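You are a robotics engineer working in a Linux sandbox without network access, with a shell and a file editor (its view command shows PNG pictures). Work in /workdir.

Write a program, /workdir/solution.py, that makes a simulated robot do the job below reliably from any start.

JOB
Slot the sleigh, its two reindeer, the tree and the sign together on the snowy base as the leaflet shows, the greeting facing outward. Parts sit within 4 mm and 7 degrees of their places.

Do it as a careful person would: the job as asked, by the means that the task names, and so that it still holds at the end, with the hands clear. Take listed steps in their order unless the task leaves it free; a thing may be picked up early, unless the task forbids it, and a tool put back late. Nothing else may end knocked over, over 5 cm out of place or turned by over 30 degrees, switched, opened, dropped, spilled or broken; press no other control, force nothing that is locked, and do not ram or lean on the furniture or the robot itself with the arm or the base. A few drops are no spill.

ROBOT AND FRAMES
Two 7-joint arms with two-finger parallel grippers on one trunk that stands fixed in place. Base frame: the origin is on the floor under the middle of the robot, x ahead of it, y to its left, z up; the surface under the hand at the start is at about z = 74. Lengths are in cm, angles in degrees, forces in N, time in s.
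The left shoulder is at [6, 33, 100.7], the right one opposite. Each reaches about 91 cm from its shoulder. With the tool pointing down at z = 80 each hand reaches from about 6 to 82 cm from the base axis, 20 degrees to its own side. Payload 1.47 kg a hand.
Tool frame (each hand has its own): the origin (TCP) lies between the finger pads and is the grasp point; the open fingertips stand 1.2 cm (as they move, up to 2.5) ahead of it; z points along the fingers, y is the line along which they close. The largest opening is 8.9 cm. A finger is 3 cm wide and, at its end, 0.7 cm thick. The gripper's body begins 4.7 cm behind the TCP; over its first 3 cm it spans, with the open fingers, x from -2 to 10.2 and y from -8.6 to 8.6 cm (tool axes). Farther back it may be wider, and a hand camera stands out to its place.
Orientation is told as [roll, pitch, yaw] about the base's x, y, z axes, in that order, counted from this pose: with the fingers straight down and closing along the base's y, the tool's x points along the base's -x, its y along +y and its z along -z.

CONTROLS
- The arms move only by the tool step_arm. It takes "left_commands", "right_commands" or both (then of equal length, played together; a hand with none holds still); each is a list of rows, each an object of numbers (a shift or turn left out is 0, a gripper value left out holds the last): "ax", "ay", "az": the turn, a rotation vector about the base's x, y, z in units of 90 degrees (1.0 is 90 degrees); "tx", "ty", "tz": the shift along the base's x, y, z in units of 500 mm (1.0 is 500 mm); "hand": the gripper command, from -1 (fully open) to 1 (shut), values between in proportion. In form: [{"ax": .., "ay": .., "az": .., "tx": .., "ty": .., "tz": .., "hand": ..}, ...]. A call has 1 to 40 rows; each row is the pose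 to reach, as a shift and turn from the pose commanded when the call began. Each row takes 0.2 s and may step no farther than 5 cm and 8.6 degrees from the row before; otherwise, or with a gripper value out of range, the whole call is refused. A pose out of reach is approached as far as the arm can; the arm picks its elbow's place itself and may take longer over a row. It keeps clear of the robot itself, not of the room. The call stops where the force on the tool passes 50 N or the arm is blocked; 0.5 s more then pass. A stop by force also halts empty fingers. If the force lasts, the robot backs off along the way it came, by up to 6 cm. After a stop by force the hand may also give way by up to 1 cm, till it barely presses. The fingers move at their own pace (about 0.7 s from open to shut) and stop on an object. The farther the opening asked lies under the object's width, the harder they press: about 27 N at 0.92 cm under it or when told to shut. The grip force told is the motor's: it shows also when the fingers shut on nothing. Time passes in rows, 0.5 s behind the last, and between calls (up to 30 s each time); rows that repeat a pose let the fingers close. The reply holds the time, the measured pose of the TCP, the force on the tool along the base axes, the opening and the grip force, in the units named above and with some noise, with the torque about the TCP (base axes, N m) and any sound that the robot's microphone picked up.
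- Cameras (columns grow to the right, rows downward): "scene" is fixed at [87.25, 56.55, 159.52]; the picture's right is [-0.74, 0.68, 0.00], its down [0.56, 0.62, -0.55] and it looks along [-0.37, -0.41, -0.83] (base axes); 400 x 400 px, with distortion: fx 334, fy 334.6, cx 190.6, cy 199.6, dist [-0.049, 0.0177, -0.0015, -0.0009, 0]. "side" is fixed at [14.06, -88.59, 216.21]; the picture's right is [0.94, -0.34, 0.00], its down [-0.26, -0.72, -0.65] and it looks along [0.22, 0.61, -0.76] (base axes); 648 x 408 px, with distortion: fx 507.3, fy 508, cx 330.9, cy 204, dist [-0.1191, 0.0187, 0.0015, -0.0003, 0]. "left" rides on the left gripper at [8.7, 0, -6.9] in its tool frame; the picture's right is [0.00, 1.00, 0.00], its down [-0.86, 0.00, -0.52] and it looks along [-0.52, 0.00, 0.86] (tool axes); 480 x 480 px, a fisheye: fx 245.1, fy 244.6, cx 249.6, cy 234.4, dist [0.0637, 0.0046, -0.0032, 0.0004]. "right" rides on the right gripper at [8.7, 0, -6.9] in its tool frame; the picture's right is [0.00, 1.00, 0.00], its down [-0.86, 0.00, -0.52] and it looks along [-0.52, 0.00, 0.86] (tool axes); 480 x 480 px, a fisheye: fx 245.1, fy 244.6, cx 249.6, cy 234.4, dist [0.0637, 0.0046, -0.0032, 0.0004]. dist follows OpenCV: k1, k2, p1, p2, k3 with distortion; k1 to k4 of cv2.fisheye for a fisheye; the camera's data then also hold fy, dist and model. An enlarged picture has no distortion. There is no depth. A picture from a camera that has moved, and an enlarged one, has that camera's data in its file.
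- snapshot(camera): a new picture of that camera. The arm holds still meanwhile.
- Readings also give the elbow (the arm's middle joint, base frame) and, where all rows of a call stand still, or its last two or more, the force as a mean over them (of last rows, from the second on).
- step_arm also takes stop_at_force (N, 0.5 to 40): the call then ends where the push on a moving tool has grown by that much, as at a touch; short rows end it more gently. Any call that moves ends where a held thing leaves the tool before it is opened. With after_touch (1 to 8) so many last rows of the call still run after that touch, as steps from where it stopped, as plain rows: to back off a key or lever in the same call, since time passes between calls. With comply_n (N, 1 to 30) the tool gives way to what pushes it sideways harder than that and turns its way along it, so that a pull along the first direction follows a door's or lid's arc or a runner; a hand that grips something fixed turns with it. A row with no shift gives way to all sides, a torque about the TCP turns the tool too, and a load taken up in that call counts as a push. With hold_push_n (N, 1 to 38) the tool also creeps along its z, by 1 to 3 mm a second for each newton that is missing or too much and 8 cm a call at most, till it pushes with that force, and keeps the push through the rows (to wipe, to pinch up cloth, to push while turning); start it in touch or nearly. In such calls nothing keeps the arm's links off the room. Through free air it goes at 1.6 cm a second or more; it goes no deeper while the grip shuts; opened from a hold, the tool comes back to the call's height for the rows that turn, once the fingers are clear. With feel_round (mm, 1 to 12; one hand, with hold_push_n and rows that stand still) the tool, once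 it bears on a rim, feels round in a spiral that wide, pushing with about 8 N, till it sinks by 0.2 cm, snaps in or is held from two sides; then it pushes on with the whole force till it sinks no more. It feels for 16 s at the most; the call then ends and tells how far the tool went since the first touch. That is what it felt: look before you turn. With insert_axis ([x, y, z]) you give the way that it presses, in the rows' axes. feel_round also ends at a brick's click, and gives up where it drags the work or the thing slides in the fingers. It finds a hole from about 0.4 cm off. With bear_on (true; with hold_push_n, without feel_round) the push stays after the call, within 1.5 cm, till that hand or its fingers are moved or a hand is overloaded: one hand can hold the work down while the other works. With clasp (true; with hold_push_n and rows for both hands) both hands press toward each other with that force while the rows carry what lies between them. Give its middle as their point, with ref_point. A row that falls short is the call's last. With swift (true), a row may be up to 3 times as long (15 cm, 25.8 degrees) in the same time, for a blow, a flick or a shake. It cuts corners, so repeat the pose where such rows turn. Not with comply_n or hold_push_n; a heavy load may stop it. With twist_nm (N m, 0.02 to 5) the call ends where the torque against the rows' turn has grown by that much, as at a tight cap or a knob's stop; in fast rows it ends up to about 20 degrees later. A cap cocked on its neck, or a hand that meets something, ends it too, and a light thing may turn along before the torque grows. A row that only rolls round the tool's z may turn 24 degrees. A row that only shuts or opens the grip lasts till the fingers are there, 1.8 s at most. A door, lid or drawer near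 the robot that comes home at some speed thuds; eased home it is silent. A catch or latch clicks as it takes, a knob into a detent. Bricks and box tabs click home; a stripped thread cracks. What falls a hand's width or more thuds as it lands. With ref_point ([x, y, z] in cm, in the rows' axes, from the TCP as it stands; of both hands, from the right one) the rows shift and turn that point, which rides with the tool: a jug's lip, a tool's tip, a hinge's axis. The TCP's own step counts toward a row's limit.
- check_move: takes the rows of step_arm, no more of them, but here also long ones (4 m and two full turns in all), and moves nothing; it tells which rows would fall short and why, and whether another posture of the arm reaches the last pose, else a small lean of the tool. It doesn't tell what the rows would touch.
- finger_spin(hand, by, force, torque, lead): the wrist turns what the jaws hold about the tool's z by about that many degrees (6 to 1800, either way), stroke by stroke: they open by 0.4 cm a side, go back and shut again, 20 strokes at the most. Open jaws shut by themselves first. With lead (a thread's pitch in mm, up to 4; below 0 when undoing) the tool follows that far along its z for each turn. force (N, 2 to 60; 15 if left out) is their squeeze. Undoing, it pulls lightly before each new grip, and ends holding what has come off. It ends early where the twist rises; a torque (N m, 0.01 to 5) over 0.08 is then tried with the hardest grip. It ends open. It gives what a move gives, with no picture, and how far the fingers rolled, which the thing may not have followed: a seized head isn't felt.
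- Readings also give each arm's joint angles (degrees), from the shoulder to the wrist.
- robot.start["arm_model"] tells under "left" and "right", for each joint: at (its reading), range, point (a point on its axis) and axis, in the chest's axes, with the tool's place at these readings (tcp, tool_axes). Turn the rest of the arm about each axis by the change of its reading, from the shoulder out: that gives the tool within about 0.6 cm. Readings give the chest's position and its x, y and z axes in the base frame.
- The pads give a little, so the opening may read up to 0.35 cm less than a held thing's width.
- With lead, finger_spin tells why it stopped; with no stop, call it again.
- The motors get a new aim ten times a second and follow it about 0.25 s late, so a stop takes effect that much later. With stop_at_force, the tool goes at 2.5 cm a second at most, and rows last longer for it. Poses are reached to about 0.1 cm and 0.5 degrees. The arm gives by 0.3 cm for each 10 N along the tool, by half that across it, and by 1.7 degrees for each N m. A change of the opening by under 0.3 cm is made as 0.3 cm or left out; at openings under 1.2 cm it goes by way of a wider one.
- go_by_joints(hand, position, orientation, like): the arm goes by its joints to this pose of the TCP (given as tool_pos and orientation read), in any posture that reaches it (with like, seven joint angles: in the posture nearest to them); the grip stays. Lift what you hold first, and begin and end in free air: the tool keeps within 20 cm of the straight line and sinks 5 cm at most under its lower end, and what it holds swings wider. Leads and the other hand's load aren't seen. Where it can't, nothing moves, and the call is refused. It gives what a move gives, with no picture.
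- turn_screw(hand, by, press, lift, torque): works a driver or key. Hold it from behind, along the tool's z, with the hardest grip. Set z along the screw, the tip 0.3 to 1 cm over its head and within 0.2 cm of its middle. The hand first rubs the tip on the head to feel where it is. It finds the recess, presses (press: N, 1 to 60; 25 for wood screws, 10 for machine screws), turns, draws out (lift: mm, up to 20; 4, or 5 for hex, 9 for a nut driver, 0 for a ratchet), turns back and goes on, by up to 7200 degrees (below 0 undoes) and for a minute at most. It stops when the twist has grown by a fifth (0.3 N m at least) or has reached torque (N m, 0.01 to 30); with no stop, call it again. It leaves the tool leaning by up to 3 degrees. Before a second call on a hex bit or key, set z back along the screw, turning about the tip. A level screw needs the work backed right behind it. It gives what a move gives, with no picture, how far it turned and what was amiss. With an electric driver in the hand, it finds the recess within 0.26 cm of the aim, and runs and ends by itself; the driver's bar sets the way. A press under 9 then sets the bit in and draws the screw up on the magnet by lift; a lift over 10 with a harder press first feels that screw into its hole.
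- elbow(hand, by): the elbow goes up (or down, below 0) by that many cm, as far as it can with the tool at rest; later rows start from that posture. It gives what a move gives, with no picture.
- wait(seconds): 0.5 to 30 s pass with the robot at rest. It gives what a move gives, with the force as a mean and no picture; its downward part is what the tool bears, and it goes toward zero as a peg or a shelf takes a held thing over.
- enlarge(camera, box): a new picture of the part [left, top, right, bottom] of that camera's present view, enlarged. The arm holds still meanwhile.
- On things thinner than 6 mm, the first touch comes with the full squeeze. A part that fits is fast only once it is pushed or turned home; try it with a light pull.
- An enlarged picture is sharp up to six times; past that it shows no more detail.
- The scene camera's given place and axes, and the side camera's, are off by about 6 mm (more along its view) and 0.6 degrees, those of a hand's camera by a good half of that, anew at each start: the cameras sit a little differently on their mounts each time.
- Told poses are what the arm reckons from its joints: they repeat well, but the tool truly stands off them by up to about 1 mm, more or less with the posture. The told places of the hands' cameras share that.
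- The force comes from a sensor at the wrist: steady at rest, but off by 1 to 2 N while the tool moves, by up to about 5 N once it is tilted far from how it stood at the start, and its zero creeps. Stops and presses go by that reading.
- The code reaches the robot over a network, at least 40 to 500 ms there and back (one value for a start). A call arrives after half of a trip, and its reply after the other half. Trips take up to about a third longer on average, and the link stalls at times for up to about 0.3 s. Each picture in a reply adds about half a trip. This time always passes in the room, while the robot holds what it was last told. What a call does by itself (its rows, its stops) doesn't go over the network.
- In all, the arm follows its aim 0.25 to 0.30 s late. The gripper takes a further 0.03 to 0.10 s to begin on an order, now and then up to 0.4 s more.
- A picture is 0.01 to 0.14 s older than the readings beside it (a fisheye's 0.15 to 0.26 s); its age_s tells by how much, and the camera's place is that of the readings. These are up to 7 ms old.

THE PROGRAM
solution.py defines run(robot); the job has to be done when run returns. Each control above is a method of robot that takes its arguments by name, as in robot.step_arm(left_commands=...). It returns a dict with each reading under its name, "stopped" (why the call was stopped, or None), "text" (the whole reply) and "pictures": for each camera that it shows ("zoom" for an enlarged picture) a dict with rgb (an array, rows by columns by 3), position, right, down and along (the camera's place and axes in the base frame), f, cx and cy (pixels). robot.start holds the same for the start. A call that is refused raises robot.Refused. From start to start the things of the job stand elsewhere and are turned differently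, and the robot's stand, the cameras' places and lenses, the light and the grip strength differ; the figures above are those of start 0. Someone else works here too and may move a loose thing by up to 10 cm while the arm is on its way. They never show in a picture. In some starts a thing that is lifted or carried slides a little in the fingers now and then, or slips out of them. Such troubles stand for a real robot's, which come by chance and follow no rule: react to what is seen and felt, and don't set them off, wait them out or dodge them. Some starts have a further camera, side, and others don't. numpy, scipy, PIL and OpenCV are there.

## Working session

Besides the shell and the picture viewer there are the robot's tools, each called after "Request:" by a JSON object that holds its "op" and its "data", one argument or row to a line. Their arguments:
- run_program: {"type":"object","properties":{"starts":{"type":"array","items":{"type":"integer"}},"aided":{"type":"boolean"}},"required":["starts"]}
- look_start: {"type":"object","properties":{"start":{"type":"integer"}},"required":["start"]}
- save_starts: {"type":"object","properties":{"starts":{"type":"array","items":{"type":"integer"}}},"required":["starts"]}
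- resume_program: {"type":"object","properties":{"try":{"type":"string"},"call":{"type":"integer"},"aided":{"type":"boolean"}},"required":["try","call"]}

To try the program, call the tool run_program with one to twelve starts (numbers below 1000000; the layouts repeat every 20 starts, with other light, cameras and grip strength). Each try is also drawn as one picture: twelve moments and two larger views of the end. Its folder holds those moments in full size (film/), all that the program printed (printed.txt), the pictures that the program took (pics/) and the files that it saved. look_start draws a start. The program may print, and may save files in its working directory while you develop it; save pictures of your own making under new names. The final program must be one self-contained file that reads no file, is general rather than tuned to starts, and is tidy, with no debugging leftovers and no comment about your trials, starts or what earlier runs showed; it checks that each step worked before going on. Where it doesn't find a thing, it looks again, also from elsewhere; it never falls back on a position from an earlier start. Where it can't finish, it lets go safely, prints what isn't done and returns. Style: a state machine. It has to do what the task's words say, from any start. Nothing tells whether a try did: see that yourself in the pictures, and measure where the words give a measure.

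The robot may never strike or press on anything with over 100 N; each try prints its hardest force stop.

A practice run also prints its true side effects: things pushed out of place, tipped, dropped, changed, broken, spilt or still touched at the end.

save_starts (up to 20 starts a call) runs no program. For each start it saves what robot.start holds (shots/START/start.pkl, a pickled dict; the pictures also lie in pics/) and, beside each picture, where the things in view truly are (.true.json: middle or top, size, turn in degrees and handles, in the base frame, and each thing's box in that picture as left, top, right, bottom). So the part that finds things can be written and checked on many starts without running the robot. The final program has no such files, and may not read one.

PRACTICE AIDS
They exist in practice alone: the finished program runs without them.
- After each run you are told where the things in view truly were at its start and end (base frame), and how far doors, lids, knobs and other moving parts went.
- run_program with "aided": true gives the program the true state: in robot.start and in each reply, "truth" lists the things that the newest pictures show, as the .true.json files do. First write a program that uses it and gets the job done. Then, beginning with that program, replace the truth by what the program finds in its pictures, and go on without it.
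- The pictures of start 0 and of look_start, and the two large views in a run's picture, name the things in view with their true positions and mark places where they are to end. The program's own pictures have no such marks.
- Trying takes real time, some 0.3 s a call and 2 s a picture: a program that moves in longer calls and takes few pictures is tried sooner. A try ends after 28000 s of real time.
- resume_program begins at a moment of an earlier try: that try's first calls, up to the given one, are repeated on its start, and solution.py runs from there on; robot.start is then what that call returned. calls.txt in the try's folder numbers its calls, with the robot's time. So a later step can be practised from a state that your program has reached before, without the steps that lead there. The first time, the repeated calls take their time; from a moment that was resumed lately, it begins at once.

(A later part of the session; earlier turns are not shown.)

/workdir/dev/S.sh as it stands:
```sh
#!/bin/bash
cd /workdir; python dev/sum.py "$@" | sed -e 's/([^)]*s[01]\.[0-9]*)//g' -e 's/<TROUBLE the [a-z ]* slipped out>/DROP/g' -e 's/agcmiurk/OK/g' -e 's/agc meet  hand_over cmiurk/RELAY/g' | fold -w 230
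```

Request:
{"op": "run_program", "data": {
  "starts": [428,508,500,501,502,503,504,505,506,507,509,510]
}}

```text
start 428: the program ran to its end; ended at 1168 s after 509 calls; force stops 0; side effects: none; picture: runs/037_start428/film.png
truly, at the start (base frame, cm): snowy base middle [52.2, -3.1, 74.8], turned 163.0 degrees; sleigh wall middle [71.8, 30.9, 80.5], turned -93.0 degrees; seat bearer middle [54.5, 36.8, 76.5], turned -93.0 degrees; sleigh wall middle [76.2, 30.7, 80.5], turned -93.0 degrees; seat bearer middle [54.1, 26.8, 76.5], turned -93.0 degrees; sleigh backrest middle [63.3, 36.4, 78.1], turned -93.0 degrees; sleigh dashboard middle [62.8, 26.4, 77.3], turned -93.0 degrees; sleigh seat middle [42.3, -35.8, 76.3], turned -85.0 degrees; short tree half middle [67.7, 36.2, 79.6], turned -93.0 degrees; tall tree half middle [67.2, 26.2, 80.3], turned -93.0 degrees; tree star middle [58.4, 24.8, 77.2], turned -93.0 degrees; greeting sign middle [58.8, 35.6, 76.8], turned -93.0 degrees; reindeer body middle [57.8, -30.7, 77.9], turned -85.0 degrees; reindeer leg piece middle [48.7, -28.2, 78.2], turned -85.0 degrees; reindeer leg piece middle [49.4, -35.1, 78.2], turned -85.0 degrees; antler piece middle [53.5, -31.7, 77.6], turned -85.0 degrees
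truly, at the end (base frame, cm): snowy base middle [46.1, -1.8, 74.8], turned 164.0 degrees; sleigh wall middle [47.3, -4.8, 79.9], turned 164.0 degrees; seat bearer middle [50.3, -3.0, 78.9], turned -106.0 degrees; sleigh wall middle [48.7, 0.0, 79.9], turned 164.0 degrees; seat bearer middle [46.5, -1.9, 78.9], turned -106.0 degrees; sleigh backrest middle [53.2, -3.9, 82.1], turned -106.0 degrees; sleigh dashboard middle [43.8, -1.2, 80.6], turned -106.0 degrees; sleigh seat middle [48.4, -2.5, 79.8], turned -17.0 degrees; short tree half middle [60.3, -7.4, 79.0], turned 164.0 degrees; tall tree half middle [60.3, -7.4, 80.6], turned -105.0 degrees; tree star middle [60.3, -7.4, 85.3], turned 164.0 degrees; greeting sign middle [49.8, 3.0, 76.2], turned 164.0 degrees; reindeer body middle [34.2, 4.8, 81.1], turned 164.0 degrees; reindeer leg piece middle [36.7, 4.1, 77.6], turned -106.0 degrees; reindeer leg piece middle [33.6, 5.0, 77.6], turned -106.0 degrees; antler piece middle [31.9, 5.5, 84.3], turned -106.0 degrees
All parts are in place.

start 508: the program ran to its end; ended at 908 s after 447 calls; force stops 0; side effects: none; picture: runs/037_start508/film.png
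truly, at the start (base frame, cm): snowy base middle [52.2, -3.1, 74.8], turned 163.0 degrees; sleigh wall middle [71.8, 30.9, 80.5], turned -93.0 degrees; seat bearer middle [54.5, 36.8, 76.5], turned -93.0 degrees; sleigh wall middle [76.2, 30.7, 80.5], turned -93.0 degrees; seat bearer middle [54.1, 26.8, 76.5], turned -93.0 degrees; sleigh backrest middle [63.3, 36.4, 78.1], turned -93.0 degrees; sleigh dashboard middle [62.8, 26.4, 77.3], turned -93.0 degrees; sleigh seat middle [42.3, -35.8, 76.3], turned -85.0 degrees; short tree half middle [67.7, 36.2, 79.6], turned -93.0 degrees; tall tree half middle [67.2, 26.2, 80.3], turned -93.0 degrees; tree star middle [58.4, 24.8, 77.2], turned -93.0 degrees; greeting sign middle [58.8, 35.6, 76.8], turned -93.0 degrees; reindeer body middle [57.8, -30.7, 77.9], turned -85.0 degrees; reindeer leg piece middle [48.7, -28.2, 78.2], turned -85.0 degrees; reindeer leg piece middle [49.4, -35.1, 78.2], turned -85.0 degrees; antler piece middle [53.5, -31.7, 77.6], turned -85.0 degrees
truly, at the end (base frame, cm): snowy base middle [48.6, 1.0, 74.8], turned 162.0 degrees; sleigh wall middle [49.8, -2.0, 79.9], turned 162.0 degrees; seat bearer middle [52.8, -0.3, 78.9], turned -107.0 degrees; sleigh wall middle [51.3, 2.8, 79.9], turned 162.0 degrees; seat bearer middle [49.0, 0.9, 78.9], turned -107.0 degrees; sleigh backrest middle [55.7, -1.2, 82.1], turned -107.0 degrees; sleigh dashboard middle [46.4, 1.7, 80.6], turned -107.0 degrees; sleigh seat middle [50.9, 0.3, 79.8], turned -18.0 degrees; short tree half middle [62.7, -4.9, 79.0], turned 162.0 degrees; tall tree half middle [62.7, -4.9, 80.6], turned -107.0 degrees; tree star middle [62.7, -4.9, 85.3], turned 163.0 degrees; greeting sign middle [52.4, 5.8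, 76.2], turned 163.0 degrees; reindeer body middle [36.9, 7.9, 81.1], turned 162.0 degrees; reindeer leg piece middle [39.3, 7.1, 77.6], turned -108.0 degrees; reindeer leg piece middle [36.3, 8.1, 77.6], turned -108.0 degrees; antler piece middle [34.6, 8.6, 84.3], turned -107.0 degrees
All parts are in place.

start 500: the program ran to its end; ended at 1048 s after 479 calls; force stops 0; side effects: none; picture: runs/037_start500/film.png
truly, at the start (base frame, cm): snowy base middle [53.9, 12.2, 74.8], turned -1.0 degrees; sleigh wall middle [62.7, 43.4, 80.5], turned -96.0 degrees; seat bearer middle [45.7, 50.3, 76.5], turned -96.0 degrees; sleigh wall middle [67.1, 43.0, 80.5], turned -96.0 degrees; seat bearer middle [44.7, 40.4, 76.5], turned -96.0 degrees; sleigh backrest middle [54.5, 49.4, 78.1], turned -96.0 degrees; sleigh dashboard middle [53.5, 39.5, 77.3], turned -96.0 degrees; sleigh seat middle [41.2, -14.7, 76.3], turned -104.0 degrees; short tree half middle [58.8, 49.0, 79.6], turned -96.0 degrees; tall tree half middle [57.8, 39.0, 80.3], turned -96.0 degrees; tree star middle [48.9, 38.1, 77.2], turned -96.0 degrees; greeting sign middle [50.0, 48.9, 76.8], turned -96.0 degrees; reindeer body middle [57.5, -15.0, 77.9], turned -104.0 degrees; reindeer leg piece middle [49.7, -9.6, 78.2], turned -104.0 degrees; reindeer leg piece middle [48.0, -16.4, 78.2], turned -104.0 degrees; antler piece middle [53.0, -14.6, 77.6], turned -104.0 degrees
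truly, at the end (base frame, cm): snowy base middle [43.2, 6.4, 74.8], turned 0.0 degrees; sleigh wall middle [41.2, 8.9, 79.9], turned 0.0 degrees; seat bearer middle [38.9, 6.4, 78.9], turned -90.0 degrees; sleigh wall middle [41.2, 3.9, 79.9], turned 0.0 degrees; seat bearer middle [42.8, 6.4, 78.9], turned -90.0 degrees; sleigh backrest middle [35.9, 6.4, 82.1], turned -90.0 degrees; sleigh dashboard middle [45.7, 6.4, 80.6], turned -90.0 degrees; sleigh seat middle [40.8, 6.4, 79.8], turned 0.0 degrees; short tree half middle [28.1, 7.8, 79.0], turned 180.0 degrees; tall tree half middle [28.1, 7.8, 80.6], turned -90.0 degrees; tree star middle [28.1, 7.8, 85.3], turned 180.0 degrees; greeting sign middle [41.1, 0.7, 76.2], turned 0.0 degrees; reindeer body middle [56.5, 3.5, 81.1], turned 0.0 degrees; reindeer leg piece middle [54.0, 3.5, 77.6], turned -90.0 degrees; reindeer leg piece middle [57.2, 3.5, 77.6], turned -90.0 degrees; antler piece middle [58.9, 3.5, 84.3], turned -90.0 degrees
All parts are in place.

start 501: the program ran to its end; ended at 886 s after 426 calls; force stops 0; side effects: none; picture: runs/037_start501/film.png
truly, at the start (base frame, cm): snowy base middle [51.8, -11.7, 74.8], turned 22.0 degrees; sleigh wall middle [56.8, 23.1, 80.5], turned -73.0 degrees; seat bearer middle [38.5, 22.8, 76.5], turned -73.0 degrees; sleigh wall middle [61.0, 24.4, 80.5], turned -73.0 degrees; seat bearer middle [41.4, 13.2, 76.5], turned -73.0 degrees; sleigh backrest middle [46.9, 25.4, 78.1], turned -73.0 degrees; sleigh dashboard middle [49.8, 15.8, 77.3], turned -73.0 degrees; sleigh seat middle [55.5, -40.9, 76.3], turned -89.0 degrees; short tree half middle [51.1, 26.7, 79.6], turned -73.0 degrees; tall tree half middle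 [54.1, 17.2, 80.3], turned -73.0 degrees; tree star middle [46.2, 12.8, 77.2], turned -73.0 degrees; greeting sign middle [43.0, 23.1, 76.8], turned -73.0 degrees; reindeer body middle [71.4, -37.0, 77.9], turned -89.0 degrees; reindeer leg piece middle [62.5, -33.8, 78.2], turned -89.0 degrees; reindeer leg piece middle [62.6, -40.8, 78.2], turned -89.0 degrees; antler piece middle [67.0, -37.7, 77.6], turned -89.0 degrees
truly, at the end (base frame, cm): snowy base middle [51.5, -10.9, 74.8], turned 23.0 degrees; sleigh wall middle [48.7, -9.3, 79.9], turned 23.0 degrees; seat bearer middle [47.5, -12.6, 78.9], turned -67.0 degrees; sleigh wall middle [50.7, -13.9, 79.9], turned 23.0 degrees; seat bearer middle [51.2, -11.0, 78.9], turned -67.0 degrees; sleigh backrest middle [44.8, -13.7, 82.1], turned -67.0 degrees; sleigh dashboard middle [53.8, -9.9, 80.6], turned -67.0 degrees; sleigh seat middle [49.3, -11.8, 79.8], turned 23.0 degrees; short tree half middle [37.0, -15.5, 79.0], turned -157.0 degrees; tall tree half middle [37.0, -15.5, 80.6], turned -67.0 degrees; tree star middle [37.0, -15.5, 85.3], turned -157.0 degrees; greeting sign middle [51.8, -17.0, 76.2], turned 23.0 degrees; reindeer body middle [64.9, -8.4, 81.1], turned 23.0 degrees; reindeer leg piece middle [62.6, -9.4, 77.6], turned -67.0 degrees; reindeer leg piece middle [65.5, -8.2, 77.6], turned -67.0 degrees; antler piece middle [67.1, -7.5, 84.3], turned -67.0 degrees
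All parts are in place.

start 502: the program ran to its end; ended at 1347 s after 531 calls; force stops 0; side effects: none; picture: runs/037_start502/film.png
truly, at the start (base frame, cm): snowy base middle [60.6, 12.4, 74.8], turned 11.0 degrees; sleigh wall middle [71.5, 48.9, 80.5], turned -89.0 degrees; seat bearer middle [53.8, 53.9, 76.5], turned -89.0 degrees; sleigh wall middle [75.9, 49.0, 80.5], turned -89.0 degrees; seat bearer middle [53.9, 43.9, 76.5], turned -89.0 degrees; sleigh backrest middle [62.6, 54.0, 78.1], turned -89.0 degrees; sleigh dashboard middle [62.7, 44.0, 77.3], turned -89.0 degrees; sleigh seat middle [51.8, -15.6, 76.3], turned -100.0 degrees; short tree half middle [67.0, 54.0, 79.6], turned -89.0 degrees; tall tree half middle [67.1, 44.0, 80.3], turned -89.0 degrees; tree star middle [58.4, 42.1, 77.2], turned -89.0 degrees; greeting sign middle [58.2, 52.9, 76.8], turned -89.0 degrees; reindeer body middle [68.1, -14.8, 77.9], turned -100.0 degrees; reindeer leg piece middle [60.0, -9.9, 78.2], turned -100.0 degrees; reindeer leg piece middle [58.8, -16.8, 78.2], turned -100.0 degrees; antler piece middle [63.6, -14.6, 77.6], turned -100.0 degrees
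truly, at the end (base frame, cm): snowy base middle [47.6, 4.2, 74.8], turned -8.0 degrees; sleigh wall middle [45.9, 6.9, 79.9], turned -8.0 degrees; seat bearer middle [43.2, 4.8, 78.9], turned -98.0 degrees; sleigh wall middle [45.3, 2.0, 79.9], turned -8.0 degrees; seat bearer middle [47.2, 4.2, 78.9], turned -98.0 degrees; sleigh backrest middle [40.3, 5.2, 82.1], turned -98.0 degrees; sleigh dashboard middle [50.0, 3.8, 80.6], turned -98.0 degrees; sleigh seat middle [45.2, 4.6, 79.8], turned -8.0 degrees; short tree half middle [32.8, 7.7, 79.0], turned 172.0 degrees; tall tree half middle [32.8, 7.7, 80.6], turned -98.0 degrees; tree star middle [32.7, 7.7, 85.3], turned 172.0 degrees; greeting sign middle [44.6, -1.1, 76.2], turned -8.0 degrees; reindeer body middle [60.3, -0.7, 81.1], turned -8.0 degrees; reindeer leg piece middle [57.7, -0.3, 77.6], turned -98.0 degrees; reindeer leg piece middle [60.9, -0.8, 77.6], turned -98.0 degrees; antler piece middle [62.7, -1.0, 84.3], turned -98.0 degrees
All parts are in place.

start 503: the program ran to its end; ended at 1059 s after 518 calls; force stops 0; side effects: none; picture: runs/037_start503/film.png
truly, at the start (base frame, cm): snowy base middle [61.8, 0.8, 74.8], turned -44.0 degrees; sleigh wall middle [65.7, 32.5, 80.5], turned -91.0 degrees; seat bearer middle [48.2, 38.1, 76.5], turned -91.0 degrees; sleigh wall middle [70.1, 32.4, 80.5], turned -91.0 degrees; seat bearer middle [48.0, 28.1, 76.5], turned -91.0 degrees; sleigh backrest middle [57.0, 37.9, 78.1], turned -91.0 degrees; sleigh dashboard middle [56.8, 27.9, 77.3], turned -91.0 degrees; sleigh seat middle [48.6, -33.5, 76.3], turned -87.0 degrees; short tree half middle [61.4, 37.8, 79.6], turned -91.0 degrees; tall tree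 half middle [61.2, 27.8, 80.3], turned -91.0 degrees; tree star middle [52.4, 26.2, 77.2], turned -91.0 degrees; greeting sign middle [52.6, 37.0, 76.8], turned -91.0 degrees; reindeer body middle [64.3, -29.0, 77.9], turned -87.0 degrees; reindeer leg piece middle [55.3, -26.1, 78.2], turned -87.0 degrees; reindeer leg piece middle [55.7, -33.1, 78.2], turned -87.0 degrees; antler piece middle [59.9, -29.9, 77.6], turned -87.0 degrees
truly, at the end (base frame, cm): snowy base middle [56.3, -0.6, 74.8], turned -43.0 degrees; sleigh wall middle [56.6, 2.6, 79.9], turned -43.0 degrees; seat bearer middle [53.1, 2.4, 78.9], turned -133.0 degrees; sleigh wall middle [53.2, -1.1, 79.9], turned -43.0 degrees; seat bearer middle [56.1, -0.3, 78.9], turned -133.0 degrees; sleigh backrest middle [51.0, 4.5, 82.1], turned -133.0 degrees; sleigh dashboard middle [58.1, -2.3, 80.6], turned -133.0 degrees; sleigh seat middle [54.6, 1.1, 79.8], turned -43.0 degrees; short tree half middle [46.2, 10.8, 79.0], turned -43.0 degrees; tall tree half middle [46.2, 10.8, 80.6], turned -133.0 degrees; tree star middle [46.2, 10.8, 85.3], turned -43.0 degrees; greeting sign middle [50.8, -3.2, 76.2], turned -43.0 degrees; reindeer body middle [64.0, -11.9, 81.1], turned -43.0 degrees; reindeer leg piece middle [62.1, -10.1, 77.6], turned -133.0 degrees; reindeer leg piece middle [64.4, -12.3, 77.6], turned -133.0 degrees; antler piece middle [65.7, -13.5, 84.3], turned -133.0 degrees
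All parts are in place.

start 504: the program ran to its end; ended at 964 s after 452 calls; force stops 0; side effects: none; picture: runs/037_start504/film.png
truly, at the start (base frame, cm): snowy base middle [55.9, -4.7, 74.8], turned 149.0 degrees; sleigh wall middle [54.9, 23.8, 80.5], turned -88.0 degrees; seat bearer middle [37.2, 28.5, 76.5], turned -88.0 degrees; sleigh wall middle [59.3, 23.9, 80.5], turned -88.0 degrees; seat bearer middle [37.5, 18.5, 76.5], turned -88.0 degrees; sleigh backrest middle [46.0, 28.7, 78.1], turned -88.0 degrees; sleigh dashboard middle [46.3, 18.7, 77.3], turned -88.0 degrees; sleigh seat middle [47.4, -33.4, 76.3], turned -89.0 degrees; short tree half middle [50.4, 28.8, 79.6], turned -88.0 degrees; tall tree half middle [50.7, 18.8, 80.3], turned -88.0 degrees; tree star middle [41.9, 16.8, 77.2], turned -88.0 degrees; greeting sign middle [41.6, 27.6, 76.8], turned -88.0 degrees; reindeer body middle [63.3, -29.5, 77.9], turned -89.0 degrees; reindeer leg piece middle [54.4, -26.3, 78.2], turned -89.0 degrees; reindeer leg piece middle [54.5, -33.3, 78.2], turned -89.0 degrees; antler piece middle [58.9, -30.2, 77.6], turned -89.0 degrees
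truly, at the end (base frame, cm): snowy base middle [44.6, -4.0, 74.8], turned 154.0 degrees; sleigh wall middle [45.3, -7.1, 79.9], turned 154.0 degrees; seat bearer middle [48.5, -6.0, 78.9], turned -117.0 degrees; sleigh wall middle [47.5, -2.7, 79.9], turned 154.0 degrees; seat bearer middle [45.0, -4.2, 78.9], turned -117.0 degrees; sleigh backrest middle [51.2, -7.3, 82.1], turned -117.0 degrees; sleigh dashboard middle [42.5, -2.9, 80.6], turned -117.0 degrees; sleigh seat middle [46.7, -5.0, 79.8], turned -27.0 degrees; short tree half middle [57.6, -12.0, 79.0], turned 154.0 degrees; tall tree half middle [57.6, -12.0, 80.6], turned -116.0 degrees; tree star middle [57.6, -12.0, 85.3], turned -27.0 degrees; greeting sign middle [49.1, 0.2, 76.2], turned 154.0 degrees; reindeer body middle [34.1, 4.6, 81.1], turned 154.0 degrees; reindeer leg piece middle [36.4, 3.5, 77.6], turned -116.0 degrees; reindeer leg piece middle [33.5, 4.9, 77.6], turned -116.0 degrees; antler piece middle [31.9, 5.6, 84.3], turned -116.0 degrees
All parts are in place.

start 505: the program ran to its end; ended at 1154 s after 462 calls; force stops 0; side effects: none; picture: runs/037_start505/film.png
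truly, at the start (base frame, cm): snowy base middle [52.0, -4.3, 74.8], turned 72.0 degrees; sleigh wall middle [69.8, 28.9, 80.5], turned -101.0 degrees; seat bearer middle [53.5, 37.3, 76.5], turned -101.0 degrees; sleigh wall middle [74.1, 28.0, 80.5], turned -101.0 degrees; seat bearer middle [51.6, 27.5, 76.5], turned -101.0 degrees; sleigh backrest middle [62.1, 35.6, 78.1], turned -101.0 degrees; sleigh dashboard middle [60.2, 25.8, 77.3], turned -101.0 degrees; sleigh seat middle [52.2, -40.0, 76.3], turned -81.0 degrees; short tree half middle [66.4, 34.8, 79.6], turned -101.0 degrees; tall tree half middle [64.6, 25.0, 80.3], turned -101.0 degrees; tree star middle [55.6, 24.9, 77.2], turned -101.0 degrees; greeting sign middle [57.6, 35.5, 76.8], turned -101.0 degrees; reindeer body middle [67.4, -34.0, 77.9], turned -81.0 degrees; reindeer leg piece middle [58.2, -32.0, 78.2], turned -81.0 degrees; reindeer leg piece middle [59.3, -38.9, 78.2], turned -81.0 degrees; antler piece middle [63.2, -35.3, 77.6], turned -81.0 degrees
truly, at the end (base frame, cm): snowy base middle [51.9, -4.7, 74.8], turned 72.0 degrees; sleigh wall middle [48.9, -5.8, 79.9], turned 72.0 degrees; seat bearer middle [50.5, -8.8, 78.9], turned 162.0 degrees; sleigh wall middle [53.6, -7.4, 79.9], turned 72.0 degrees; seat bearer middle [51.7, -5.0, 78.9], turned 161.0 degrees; sleigh backrest middle [49.6, -11.7, 82.1], turned 162.0 degrees; sleigh dashboard middle [52.6, -2.4, 80.6], turned 161.0 degrees; sleigh seat middle [51.1, -6.9, 79.8], turned -108.0 degrees; short tree half middle [45.8, -18.7, 79.0], turned -108.0 degrees; tall tree half middle [45.8, -18.7, 80.6], turned 161.0 degrees; tree star middle [45.8, -18.7, 85.3], turned -108.0 degrees; greeting sign middle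 [56.6, -8.5, 76.2], turned 72.0 degrees; reindeer body middle [58.8, 7.0, 81.1], turned 72.0 degrees; reindeer leg piece middle [58.0, 4.6, 77.6], turned -18.0 degrees; reindeer leg piece middle [59.0, 7.6, 77.6], turned -18.0 degrees; antler piece middle [59.5, 9.3, 84.3], turned -18.0 degrees
All parts are in place.

start 506: the program ran to its end; ended at 1169 s after 532 calls; force stops 0; side effects: none; picture: runs/037_start506/film.png
truly, at the start (base frame, cm): snowy base middle [65.3, 6.0, 74.8], turned -162.0 degrees; sleigh wall middle [75.8, 44.6, 80.5], turned -78.0 degrees; seat bearer middle [57.5, 46.1, 76.5], turned -78.0 degrees; sleigh wall middle [80.1, 45.5, 80.5], turned -78.0 degrees; seat bearer middle [59.5, 36.3, 76.5], turned -78.0 degrees; sleigh backrest middle [66.1, 47.9, 78.1], turned -78.0 degrees; sleigh dashboard middle [68.2, 38.1, 77.3], turned -78.0 degrees; sleigh seat middle [57.9, -25.8, 76.3], turned -71.0 degrees; short tree half middle [70.4, 48.8, 79.6], turned -78.0 degrees; tall tree half middle [72.5, 39.0, 80.3], turned -78.0 degrees; tree star middle [64.2, 35.4, 77.2], turned -78.0 degrees; greeting sign middle [62.0, 46.0, 76.8], turned -78.0 degrees; reindeer body middle [71.8, -17.2, 77.9], turned -71.0 degrees; reindeer leg piece middle [62.3, -16.8, 78.2], turned -71.0 degrees; reindeer leg piece middle [64.6, -23.5, 78.2], turned -71.0 degrees; antler piece middle [67.8, -19.2, 77.6], turned -71.0 degrees
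truly, at the end (base frame, cm): snowy base middle [55.5, 9.2, 74.8], turned -163.0 degrees; sleigh wall middle [58.2, 7.4, 79.9], turned -163.0 degrees; seat bearer middle [59.7, 10.5, 78.9], turned -74.0 degrees; sleigh wall middle [56.7, 12.2, 79.9], turned -163.0 degrees; seat bearer middle [55.9, 9.3, 78.9], turned -73.0 degrees; sleigh backrest middle [62.6, 11.3, 82.1], turned -74.0 degrees; sleigh dashboard middle [53.2, 8.5, 80.6], turned -74.0 degrees; sleigh seat middle [57.8, 9.9, 79.8], turned 17.0 degrees; short tree half middle [70.5, 12.2, 79.0], turned -163.0 degrees; tall tree half middle [70.5, 12.2, 80.6], turned -73.0 degrees; tree star middle [70.4, 12.2, 85.3], turned -164.0 degrees; greeting sign middle [56.0, 15.3, 76.2], turned -163.0 degrees; reindeer body middle [42.0, 8.3, 81.1], turned -163.0 degrees; reindeer leg piece middle [44.4, 9.0, 77.6], turned -73.0 degrees; reindeer leg piece middle [41.3, 8.1, 77.6], turned -73.0 degrees; antler piece middle [39.7, 7.6, 84.3], turned -73.0 degrees
Trouble: the antlers slipped out
Trouble: the star slipped out
All parts are in place.

start 507: the program ran to its end; ended at 899 s after 452 calls; force stops 0; side effects: none; picture: runs/037_start507/film.png
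truly, at the start (base frame, cm): snowy base middle [51.3, 0.7, 74.8], turned 17.0 degrees; sleigh wall middle [65.8, 30.0, 80.5], turned -99.0 degrees; seat bearer middle [49.2, 37.8, 76.5], turned -99.0 degrees; sleigh wall middle [70.2, 29.3, 80.5], turned -99.0 degrees; seat bearer middle [47.7, 27.9, 76.5], turned -99.0 degrees; sleigh backrest middle [57.9, 36.5, 78.1], turned -99.0 degrees; sleigh dashboard middle [56.4, 26.6, 77.3], turned -99.0 degrees; sleigh seat middle [51.6, -33.5, 76.3], turned -82.0 degrees; short tree half middle [62.3, 35.8, 79.6], turned -99.0 degrees; tall tree half middle [60.7, 25.9, 80.3], turned -99.0 degrees; tree star middle [51.7, 25.5, 77.2], turned -99.0 degrees; greeting sign middle [53.4, 36.1, 76.8], turned -99.0 degrees; reindeer body middle [66.8, -27.7, 77.9], turned -82.0 degrees; reindeer leg piece middle [57.6, -25.6, 78.2], turned -82.0 degrees; reindeer leg piece middle [58.6, -32.5, 78.2], turned -82.0 degrees; antler piece middle [62.6, -28.9, 77.6], turned -82.0 degrees
truly, at the end (base frame, cm): snowy base middle [47.0, -1.9, 74.8], turned 18.0 degrees; sleigh wall middle [44.4, -0.1, 79.9], turned 18.0 degrees; seat bearer middle [42.9, -3.2, 78.9], turned -72.0 degrees; sleigh wall middle [45.9, -4.9, 79.9], turned 18.0 degrees; seat bearer middle [46.7, -2.0, 78.9], turned -72.0 degrees; sleigh backrest middle [40.0, -4.1, 82.1], turned -72.0 degrees; sleigh dashboard middle [49.4, -1.1, 80.6], turned -72.0 degrees; sleigh seat middle [44.8, -2.6, 79.8], turned 18.0 degrees; short tree half middle [32.2, -5.2, 79.0], turned -162.0 degrees; tall tree half middle [32.2, -5.2, 80.6], turned -72.0 degrees; tree star middle [32.2, -5.2, 85.3], turned -162.0 degrees; greeting sign middle [46.7, -7.9, 76.2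], turned 18.0 degrees; reindeer body middle [60.6, -0.6, 81.1], turned 18.0 degrees; reindeer leg piece middle [58.1, -1.4, 77.6], turned -72.0 degrees; reindeer leg piece middle [61.2, -0.4, 77.6], turned -72.0 degrees; antler piece middle [62.8, 0.2, 84.3], turned -72.0 degrees
All parts are in place.

start 509: the program ran to its end; ended at 1520 s after 631 calls; force stops 0; side effects: none; picture: runs/037_start509/film.png
truly, at the start (base frame, cm): snowy base middle [59.3, 12.9, 74.8], turned 19.0 degrees; sleigh wall middle [65.2, 48.4, 80.5], turned -58.0 degrees; seat bearer middle [47.5, 43.5, 76.5], turned -58.0 degrees; sleigh wall middle [69.0, 50.7, 80.5], turned -58.0 degrees; seat bearer middle [52.8, 35.0, 76.5], turned -58.0 degrees; sleigh backrest middle [55.0, 48.2, 78.1], turned -58.0 degrees; sleigh dashboard middle [60.3, 39.7, 77.3], turned -58.0 degrees; sleigh seat middle [59.7, -19.5, 76.3], turned -93.0 degrees; short tree half middle [58.8, 50.5, 79.6], turned -58.0 degrees; tall tree half middle [64.0, 42.0, 80.3], turned -58.0 degrees; tree star middle [57.5, 35.8, 77.2], turned -58.0 degrees; greeting sign middle [51.8, 45.0, 76.8], turned -58.0 degrees; reindeer body middle [75.8, -16.7, 77.9], turned -93.0 degrees; reindeer leg piece middle [67.2, -12.9, 78.2], turned -93.0 degrees; reindeer leg piece middle [66.8, -19.9, 78.2], turned -93.0 degrees; antler piece middle [71.4, -17.1, 77.6], turned -93.0 degrees
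truly, at the end (base frame, cm): snowy base middle [48.1, 1.8, 74.8], turned -3.0 degrees; sleigh wall middle [46.2, 4.4, 79.9], turned -3.0 degrees; seat bearer middle [43.7, 2.1, 78.9], turned -93.0 degrees; sleigh wall middle [45.9, -0.6, 79.9], turned -3.0 degrees; seat bearer middle [47.7, 1.9, 78.9], turned -93.0 degrees; sleigh backrest middle [40.7, 2.2, 82.1], turned -93.0 degrees; sleigh dashboard middle [50.5, 1.7, 80.6], turned -93.0 degrees; sleigh seat middle [45.7, 2.0, 79.8], turned -3.0 degrees; short tree half middle [33.0, 4.1, 79.0], turned 177.0 degrees; tall tree half middle [33.0, 4.1, 80.6], turned -93.0 degrees; tree star middle [33.0, 4.1, 85.3], turned 177.0 degrees; greeting sign middle [45.6, -3.8, 76.2], turned -3.0 degrees; reindeer body middle [61.2, -1.9, 81.1], turned -3.0 degrees; reindeer leg piece middle [58.6, -1.7, 77.6], turned -93.0 degrees; reindeer leg piece middle [61.8, -1.9, 77.6], turned -93.0 degrees; antler piece middle [63.6, -2.0, 84.3], turned -94.0 degrees
Trouble: the leg slipped out
Trouble: the antlers slipped out
All parts are in place.

start 510: the program ran to its end; ended at 1020 s after 471 calls; force stops 0; side effects: none; picture: runs/037_start510/film.png
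truly, at the start (base frame, cm): snowy base middle [52.1, 11.0, 74.8], turned -147.0 degrees; sleigh wall middle [66.9, 41.6, 80.5], turned -111.0 degrees; seat bearer middle [52.5, 52.9, 76.5], turned -111.0 degrees; sleigh wall middle [71.0, 40.0, 80.5], turned -111.0 degrees; seat bearer middle [48.8, 43.6, 76.5], turned -111.0 degrees; sleigh backrest middle [60.6, 49.6, 78.1], turned -111.0 degrees; sleigh dashboard middle [57.0, 40.3, 77.3], turned -111.0 degrees; sleigh seat middle [53.2, -25.6, 76.3], turned -86.0 degrees; short tree half middle [64.7, 48.0, 79.6], turned -111.0 degrees; tall tree half middle [61.1, 38.7, 80.3], turned -111.0 degrees; tree star middle [52.2, 40.3, 77.2], turned -111.0 degrees; greeting sign middle [56.2, 50.3, 76.8], turned -111.0 degrees; reindeer body middle [68.8, -20.9, 77.9], turned -86.0 degrees; reindeer leg piece middle [59.8, -18.1, 78.2], turned -86.0 degrees; reindeer leg piece middle [60.3, -25.1, 78.2], turned -86.0 degrees; antler piece middle [64.5, -21.8, 77.6], turned -86.0 degrees
truly, at the end (base frame, cm): snowy base middle [52.1, 11.0, 74.8], turned -147.0 degrees; sleigh wall middle [55.2, 10.0, 79.9], turned -147.0 degrees; seat bearer middle [55.8, 13.4, 78.9], turned 123.0 degrees; sleigh wall middle [52.4, 14.2, 79.9], turned -147.0 degrees; seat bearer middle [52.5, 11.2, 78.9], turned 123.0 degrees; sleigh backrest middle [58.3, 15.0, 82.1], turned 123.0 degrees; sleigh dashboard middle [50.1, 9.7, 80.6], turned -57.0 degrees; sleigh seat middle [54.1, 12.3, 79.8], turned 33.0 degrees; short tree half middle [65.6, 18.1, 79.0], turned -147.0 degrees; tall tree half middle [65.6, 18.1, 80.6], turned -57.0 degrees; tree star middle [65.6, 18.1, 85.3], turned -148.0 degrees; greeting sign middle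 [50.8, 17.0, 76.2], turned -147.0 degrees; reindeer body middle [39.3, 6.3, 81.1], turned -147.0 degrees; reindeer leg piece middle [41.5, 7.7, 77.6], turned -57.0 degrees; reindeer leg piece middle [38.8, 6.0, 77.6], turned -57.0 degrees; antler piece middle [37.4, 5.0, 84.3], turned -57.0 degrees
Trouble: the wall slipped out
All parts are in place.
```

```bash
cd /workdir; export PYTHONDONTWRITEBYTECODE=1 OMP_NUM_THREADS=1; dev/S.sh 037 | sed -e 's/\[[a-z ]* [-0-9. ]* s[01]\.[0-9]*\]//g' | cut -c1-900; grep -c CRASH runs/037_*/log.txt | tr '\n' ' '; dev/S.sh 036_start411 | sed -e 's/\[[a-z ]* [-0-9. ]* s[01]\.[0-9]*\]//g' | cut -c1-1200
```

```text
037_start428  | : stretch  survey  calibrate  calibrate  | wall0:agcmiuFiurk | wall1: draw_base  | wall0:u lift cmiuFiurk... | seat4:agcmiuFiuiurk.... | leg9:OK | leg10:agcmiuFiurk..... | tall 16:agcmiuFiurk. | sign18:agc read miu
rk | : inspect  | body11: seek {[34.06 4.89 80.97] slope 89 on base}{left w 0.30 direct tilt 2}agiurk 
| antle13: seek {[32. 5.49 84.18] slope 90 on base} | : inspect  restore  finish  

037_start500  | : stretch  survey  calibrate  calibrate . | wall1: draw_base  | wall0: lift cmiurk | wall1:agcmiuFiurk | beare2:OK............. | tall 16:agcmiuFiuiuFiuiuFiuiuF lift cmiuFiurk. | sign18:agc read miurk | : inspect  
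restore  finish  

037_start501  | : stretch  survey  calibrate  calibrate  | wall0:agcmiuFiurk............... | tall 16:agcmiuFiurk. | sign18:agc read miuFiurk | : inspect  restore  finish  

037_start502  | : stretch  survey  calibrate  calibrate . | wall1: draw_rack  draw_base  | wall0:uiuiuFiurk... | seat4:agcmiuFiuiuFiuiuFiurk..... | leg10:OK..... | tall 16:agcmiuFiurk. | sign18:agc read miuFiurk | : inspect [body 
0.24 0.01 0.05 0.2 1.9 -0.0 s0.95] | body12: seek {[62.75 5.16 80.97] slope 89 on base}{left w 0.30 direct tilt 12}agiurk | antle14: seek {[64.88 4.81 84.17] slope 90 on base} | : inspect
  restore  restore  finish  

037_start503  | : stretch  survey  calibrate  calibrate . | wall1: draw_base  | wall0:urk......... | leg10:OK..... | tall 16:agcmiuFiuiuFiuFiuiuF lift c meet  put_down  seek {[ 38.92 -11.47 79.01] slope 89 on None}{right w 0.30 di
rect tilt 0}agcmiuFiurk seek {[44.51 12.47 80.41] slope 73 on base}{left w 0.30 direct tilt 16}agcmiuFiurk. | sign18:agc read miuFiurk | : insp
ect  restore  finish  

037_start504  | : stretch  survey  calibrate  calibrate . | wall1: draw_base  | wall0:uiuFiurk.... | backr5:agcmiuFiurk.......... | tall 16:agcmiuFiuiurk. | sign18:agc read miurk | : inspect  restore  finish  

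037_start505  | : stretch  survey  calibrate  calibrate .... | seat4:agcmiuFiurk | backr5:OK | seat4: se
ek {[51.2 -6.28 80.16] slope 2 on base}{left w 5.60 direct tilt 12}agiurk | dashb6:agcmiuFiurk......... | tall 16:agcmiuFiurk. | sign18:agc read miurk | : inspect  restore  finish  

037_start506  | : stretch  survey  calibrate  calibrate  | wall0: draw_rack OK | wall1: draw_rack  draw_base  | wall0:uiurk....... | leg8:OK | leg9:OK | leg10:OK | body11:OK | body12: draw_rack OK | antle13:agcDROP seek {[ 64.67 -
19.29 77.38] slope 89 on right rack}{right w 0.30 direct tilt 2}OK | antle14:OK. | tall 16:agcmiuFiurk | star17:agcDROP seek {[58.5 35.34 77.06] slope 89 on left rack}{left w 0.30 direct tilt 14}OK | sign18:agc read miurk | : insp
ect  restore  restore  restore  finish  

037_start507  | : stretch  survey  calibrate  calibrate . | wall1: draw_base  | wall0:uiuiurk. | beare2:OK...... | leg9:agcmiuFiurk...... | tall 16:agcmiuFiuiuFiurk. | sign18:agc read miuFiurk | : inspect  restore  finish  

037_start508  | : stretch  survey  calibrate  calibrate . | wall1: draw_base  | wall0:uiurk. | beare2:OK. | seat4:OK............. | sign18:agc read miurk | : inspect  restore  finish  

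037_start509  | : stretch  survey  calibrate  calibrate  | wall0:OK | wall1: draw_base  | wall0:uiuFiuiurk | wall1:agcmiuFiurk.. | seat4:agcmiuFiuiuFiuiuiuFiuiuiuF lift c meet  put_down  seek {[ 43.74 -15.89 74.15] slope 0 on None
}{left w 5.60 direct tilt 0}OK.... | leg9:agcDROP seek {[ 59.94 -12.52 75.47] slope 0 on right rack}{right w 3.04 relay tilt 0}RELAY. | body11: draw_rack OK | body12: draw_rack OK | antle13:agcDROP seek {[ 69.14 -17.2 76.23] slope
 0 on right rack}{right w 5.10 relay tilt 0}RELAY | antle14: draw_rack OK. | tall 16:agcmiuFiurk. | sign18:agc read miurk | : inspect  restore  restore  finish  

037_start510  | : stretch  survey  calibrate  calibrate  | wall0:agcDROP seek {[68.88 40.73 80.55] slope 63 on left rack}{left w 0.30 relay tilt 29}RELAY | wall1:OK..... | leg7:OK | leg8:OK. | leg10:OK... | antle14:OK. | tall 16:a
gcmiuFiuFiurk. | sign18:agc read mc read miurk | : inspect  restore  finish  

runs/037_start428/log.txt:0 runs/037_start500/log.txt:0 runs/037_start501/log.txt:0 runs/037_start502/log.txt:0 runs/037_start503/log.txt:0 runs/037_start504/log.txt:0 runs/037_start505/log.txt:0 runs/037_start506/log.txt:0 runs/037_start507/log.txt:0 runs/037_start508/log.txt:0 runs/037_start509/log.txt:0 runs/037_start510/log.txt:0 036_start411  | : stretch  survey  calibrate  calibrate . | wall1: draw_rack  draw_base  | wall0: lift ccmiurk | wall1: draw_base  | wall0:uiurk........... | body12: draw_rack OK... | tall 16:agcmiuFiurk. | sign18:agc read miuFiur
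k | : inspect  | body11: seek {[60.69 2.57 80.94] slope 89 on base} | antle14: seek {[60.83 9.88 84
.06] slope 86 on base}{left w 0.30 direct tilt 3}agiurk | body11: seek {[60.75 2.61 80.96] slope 89 on base}{right w 0.30 direct tilt 3}agiurk seek {[60.69 2.68 80.88] slope 89 on base}{right w 0.30 direct tilt 2}agiurk | antle13:
 seek {[62.53 3.68 84.14] slope 90 on base} | : inspect  restore  restore  restore  finish  
```

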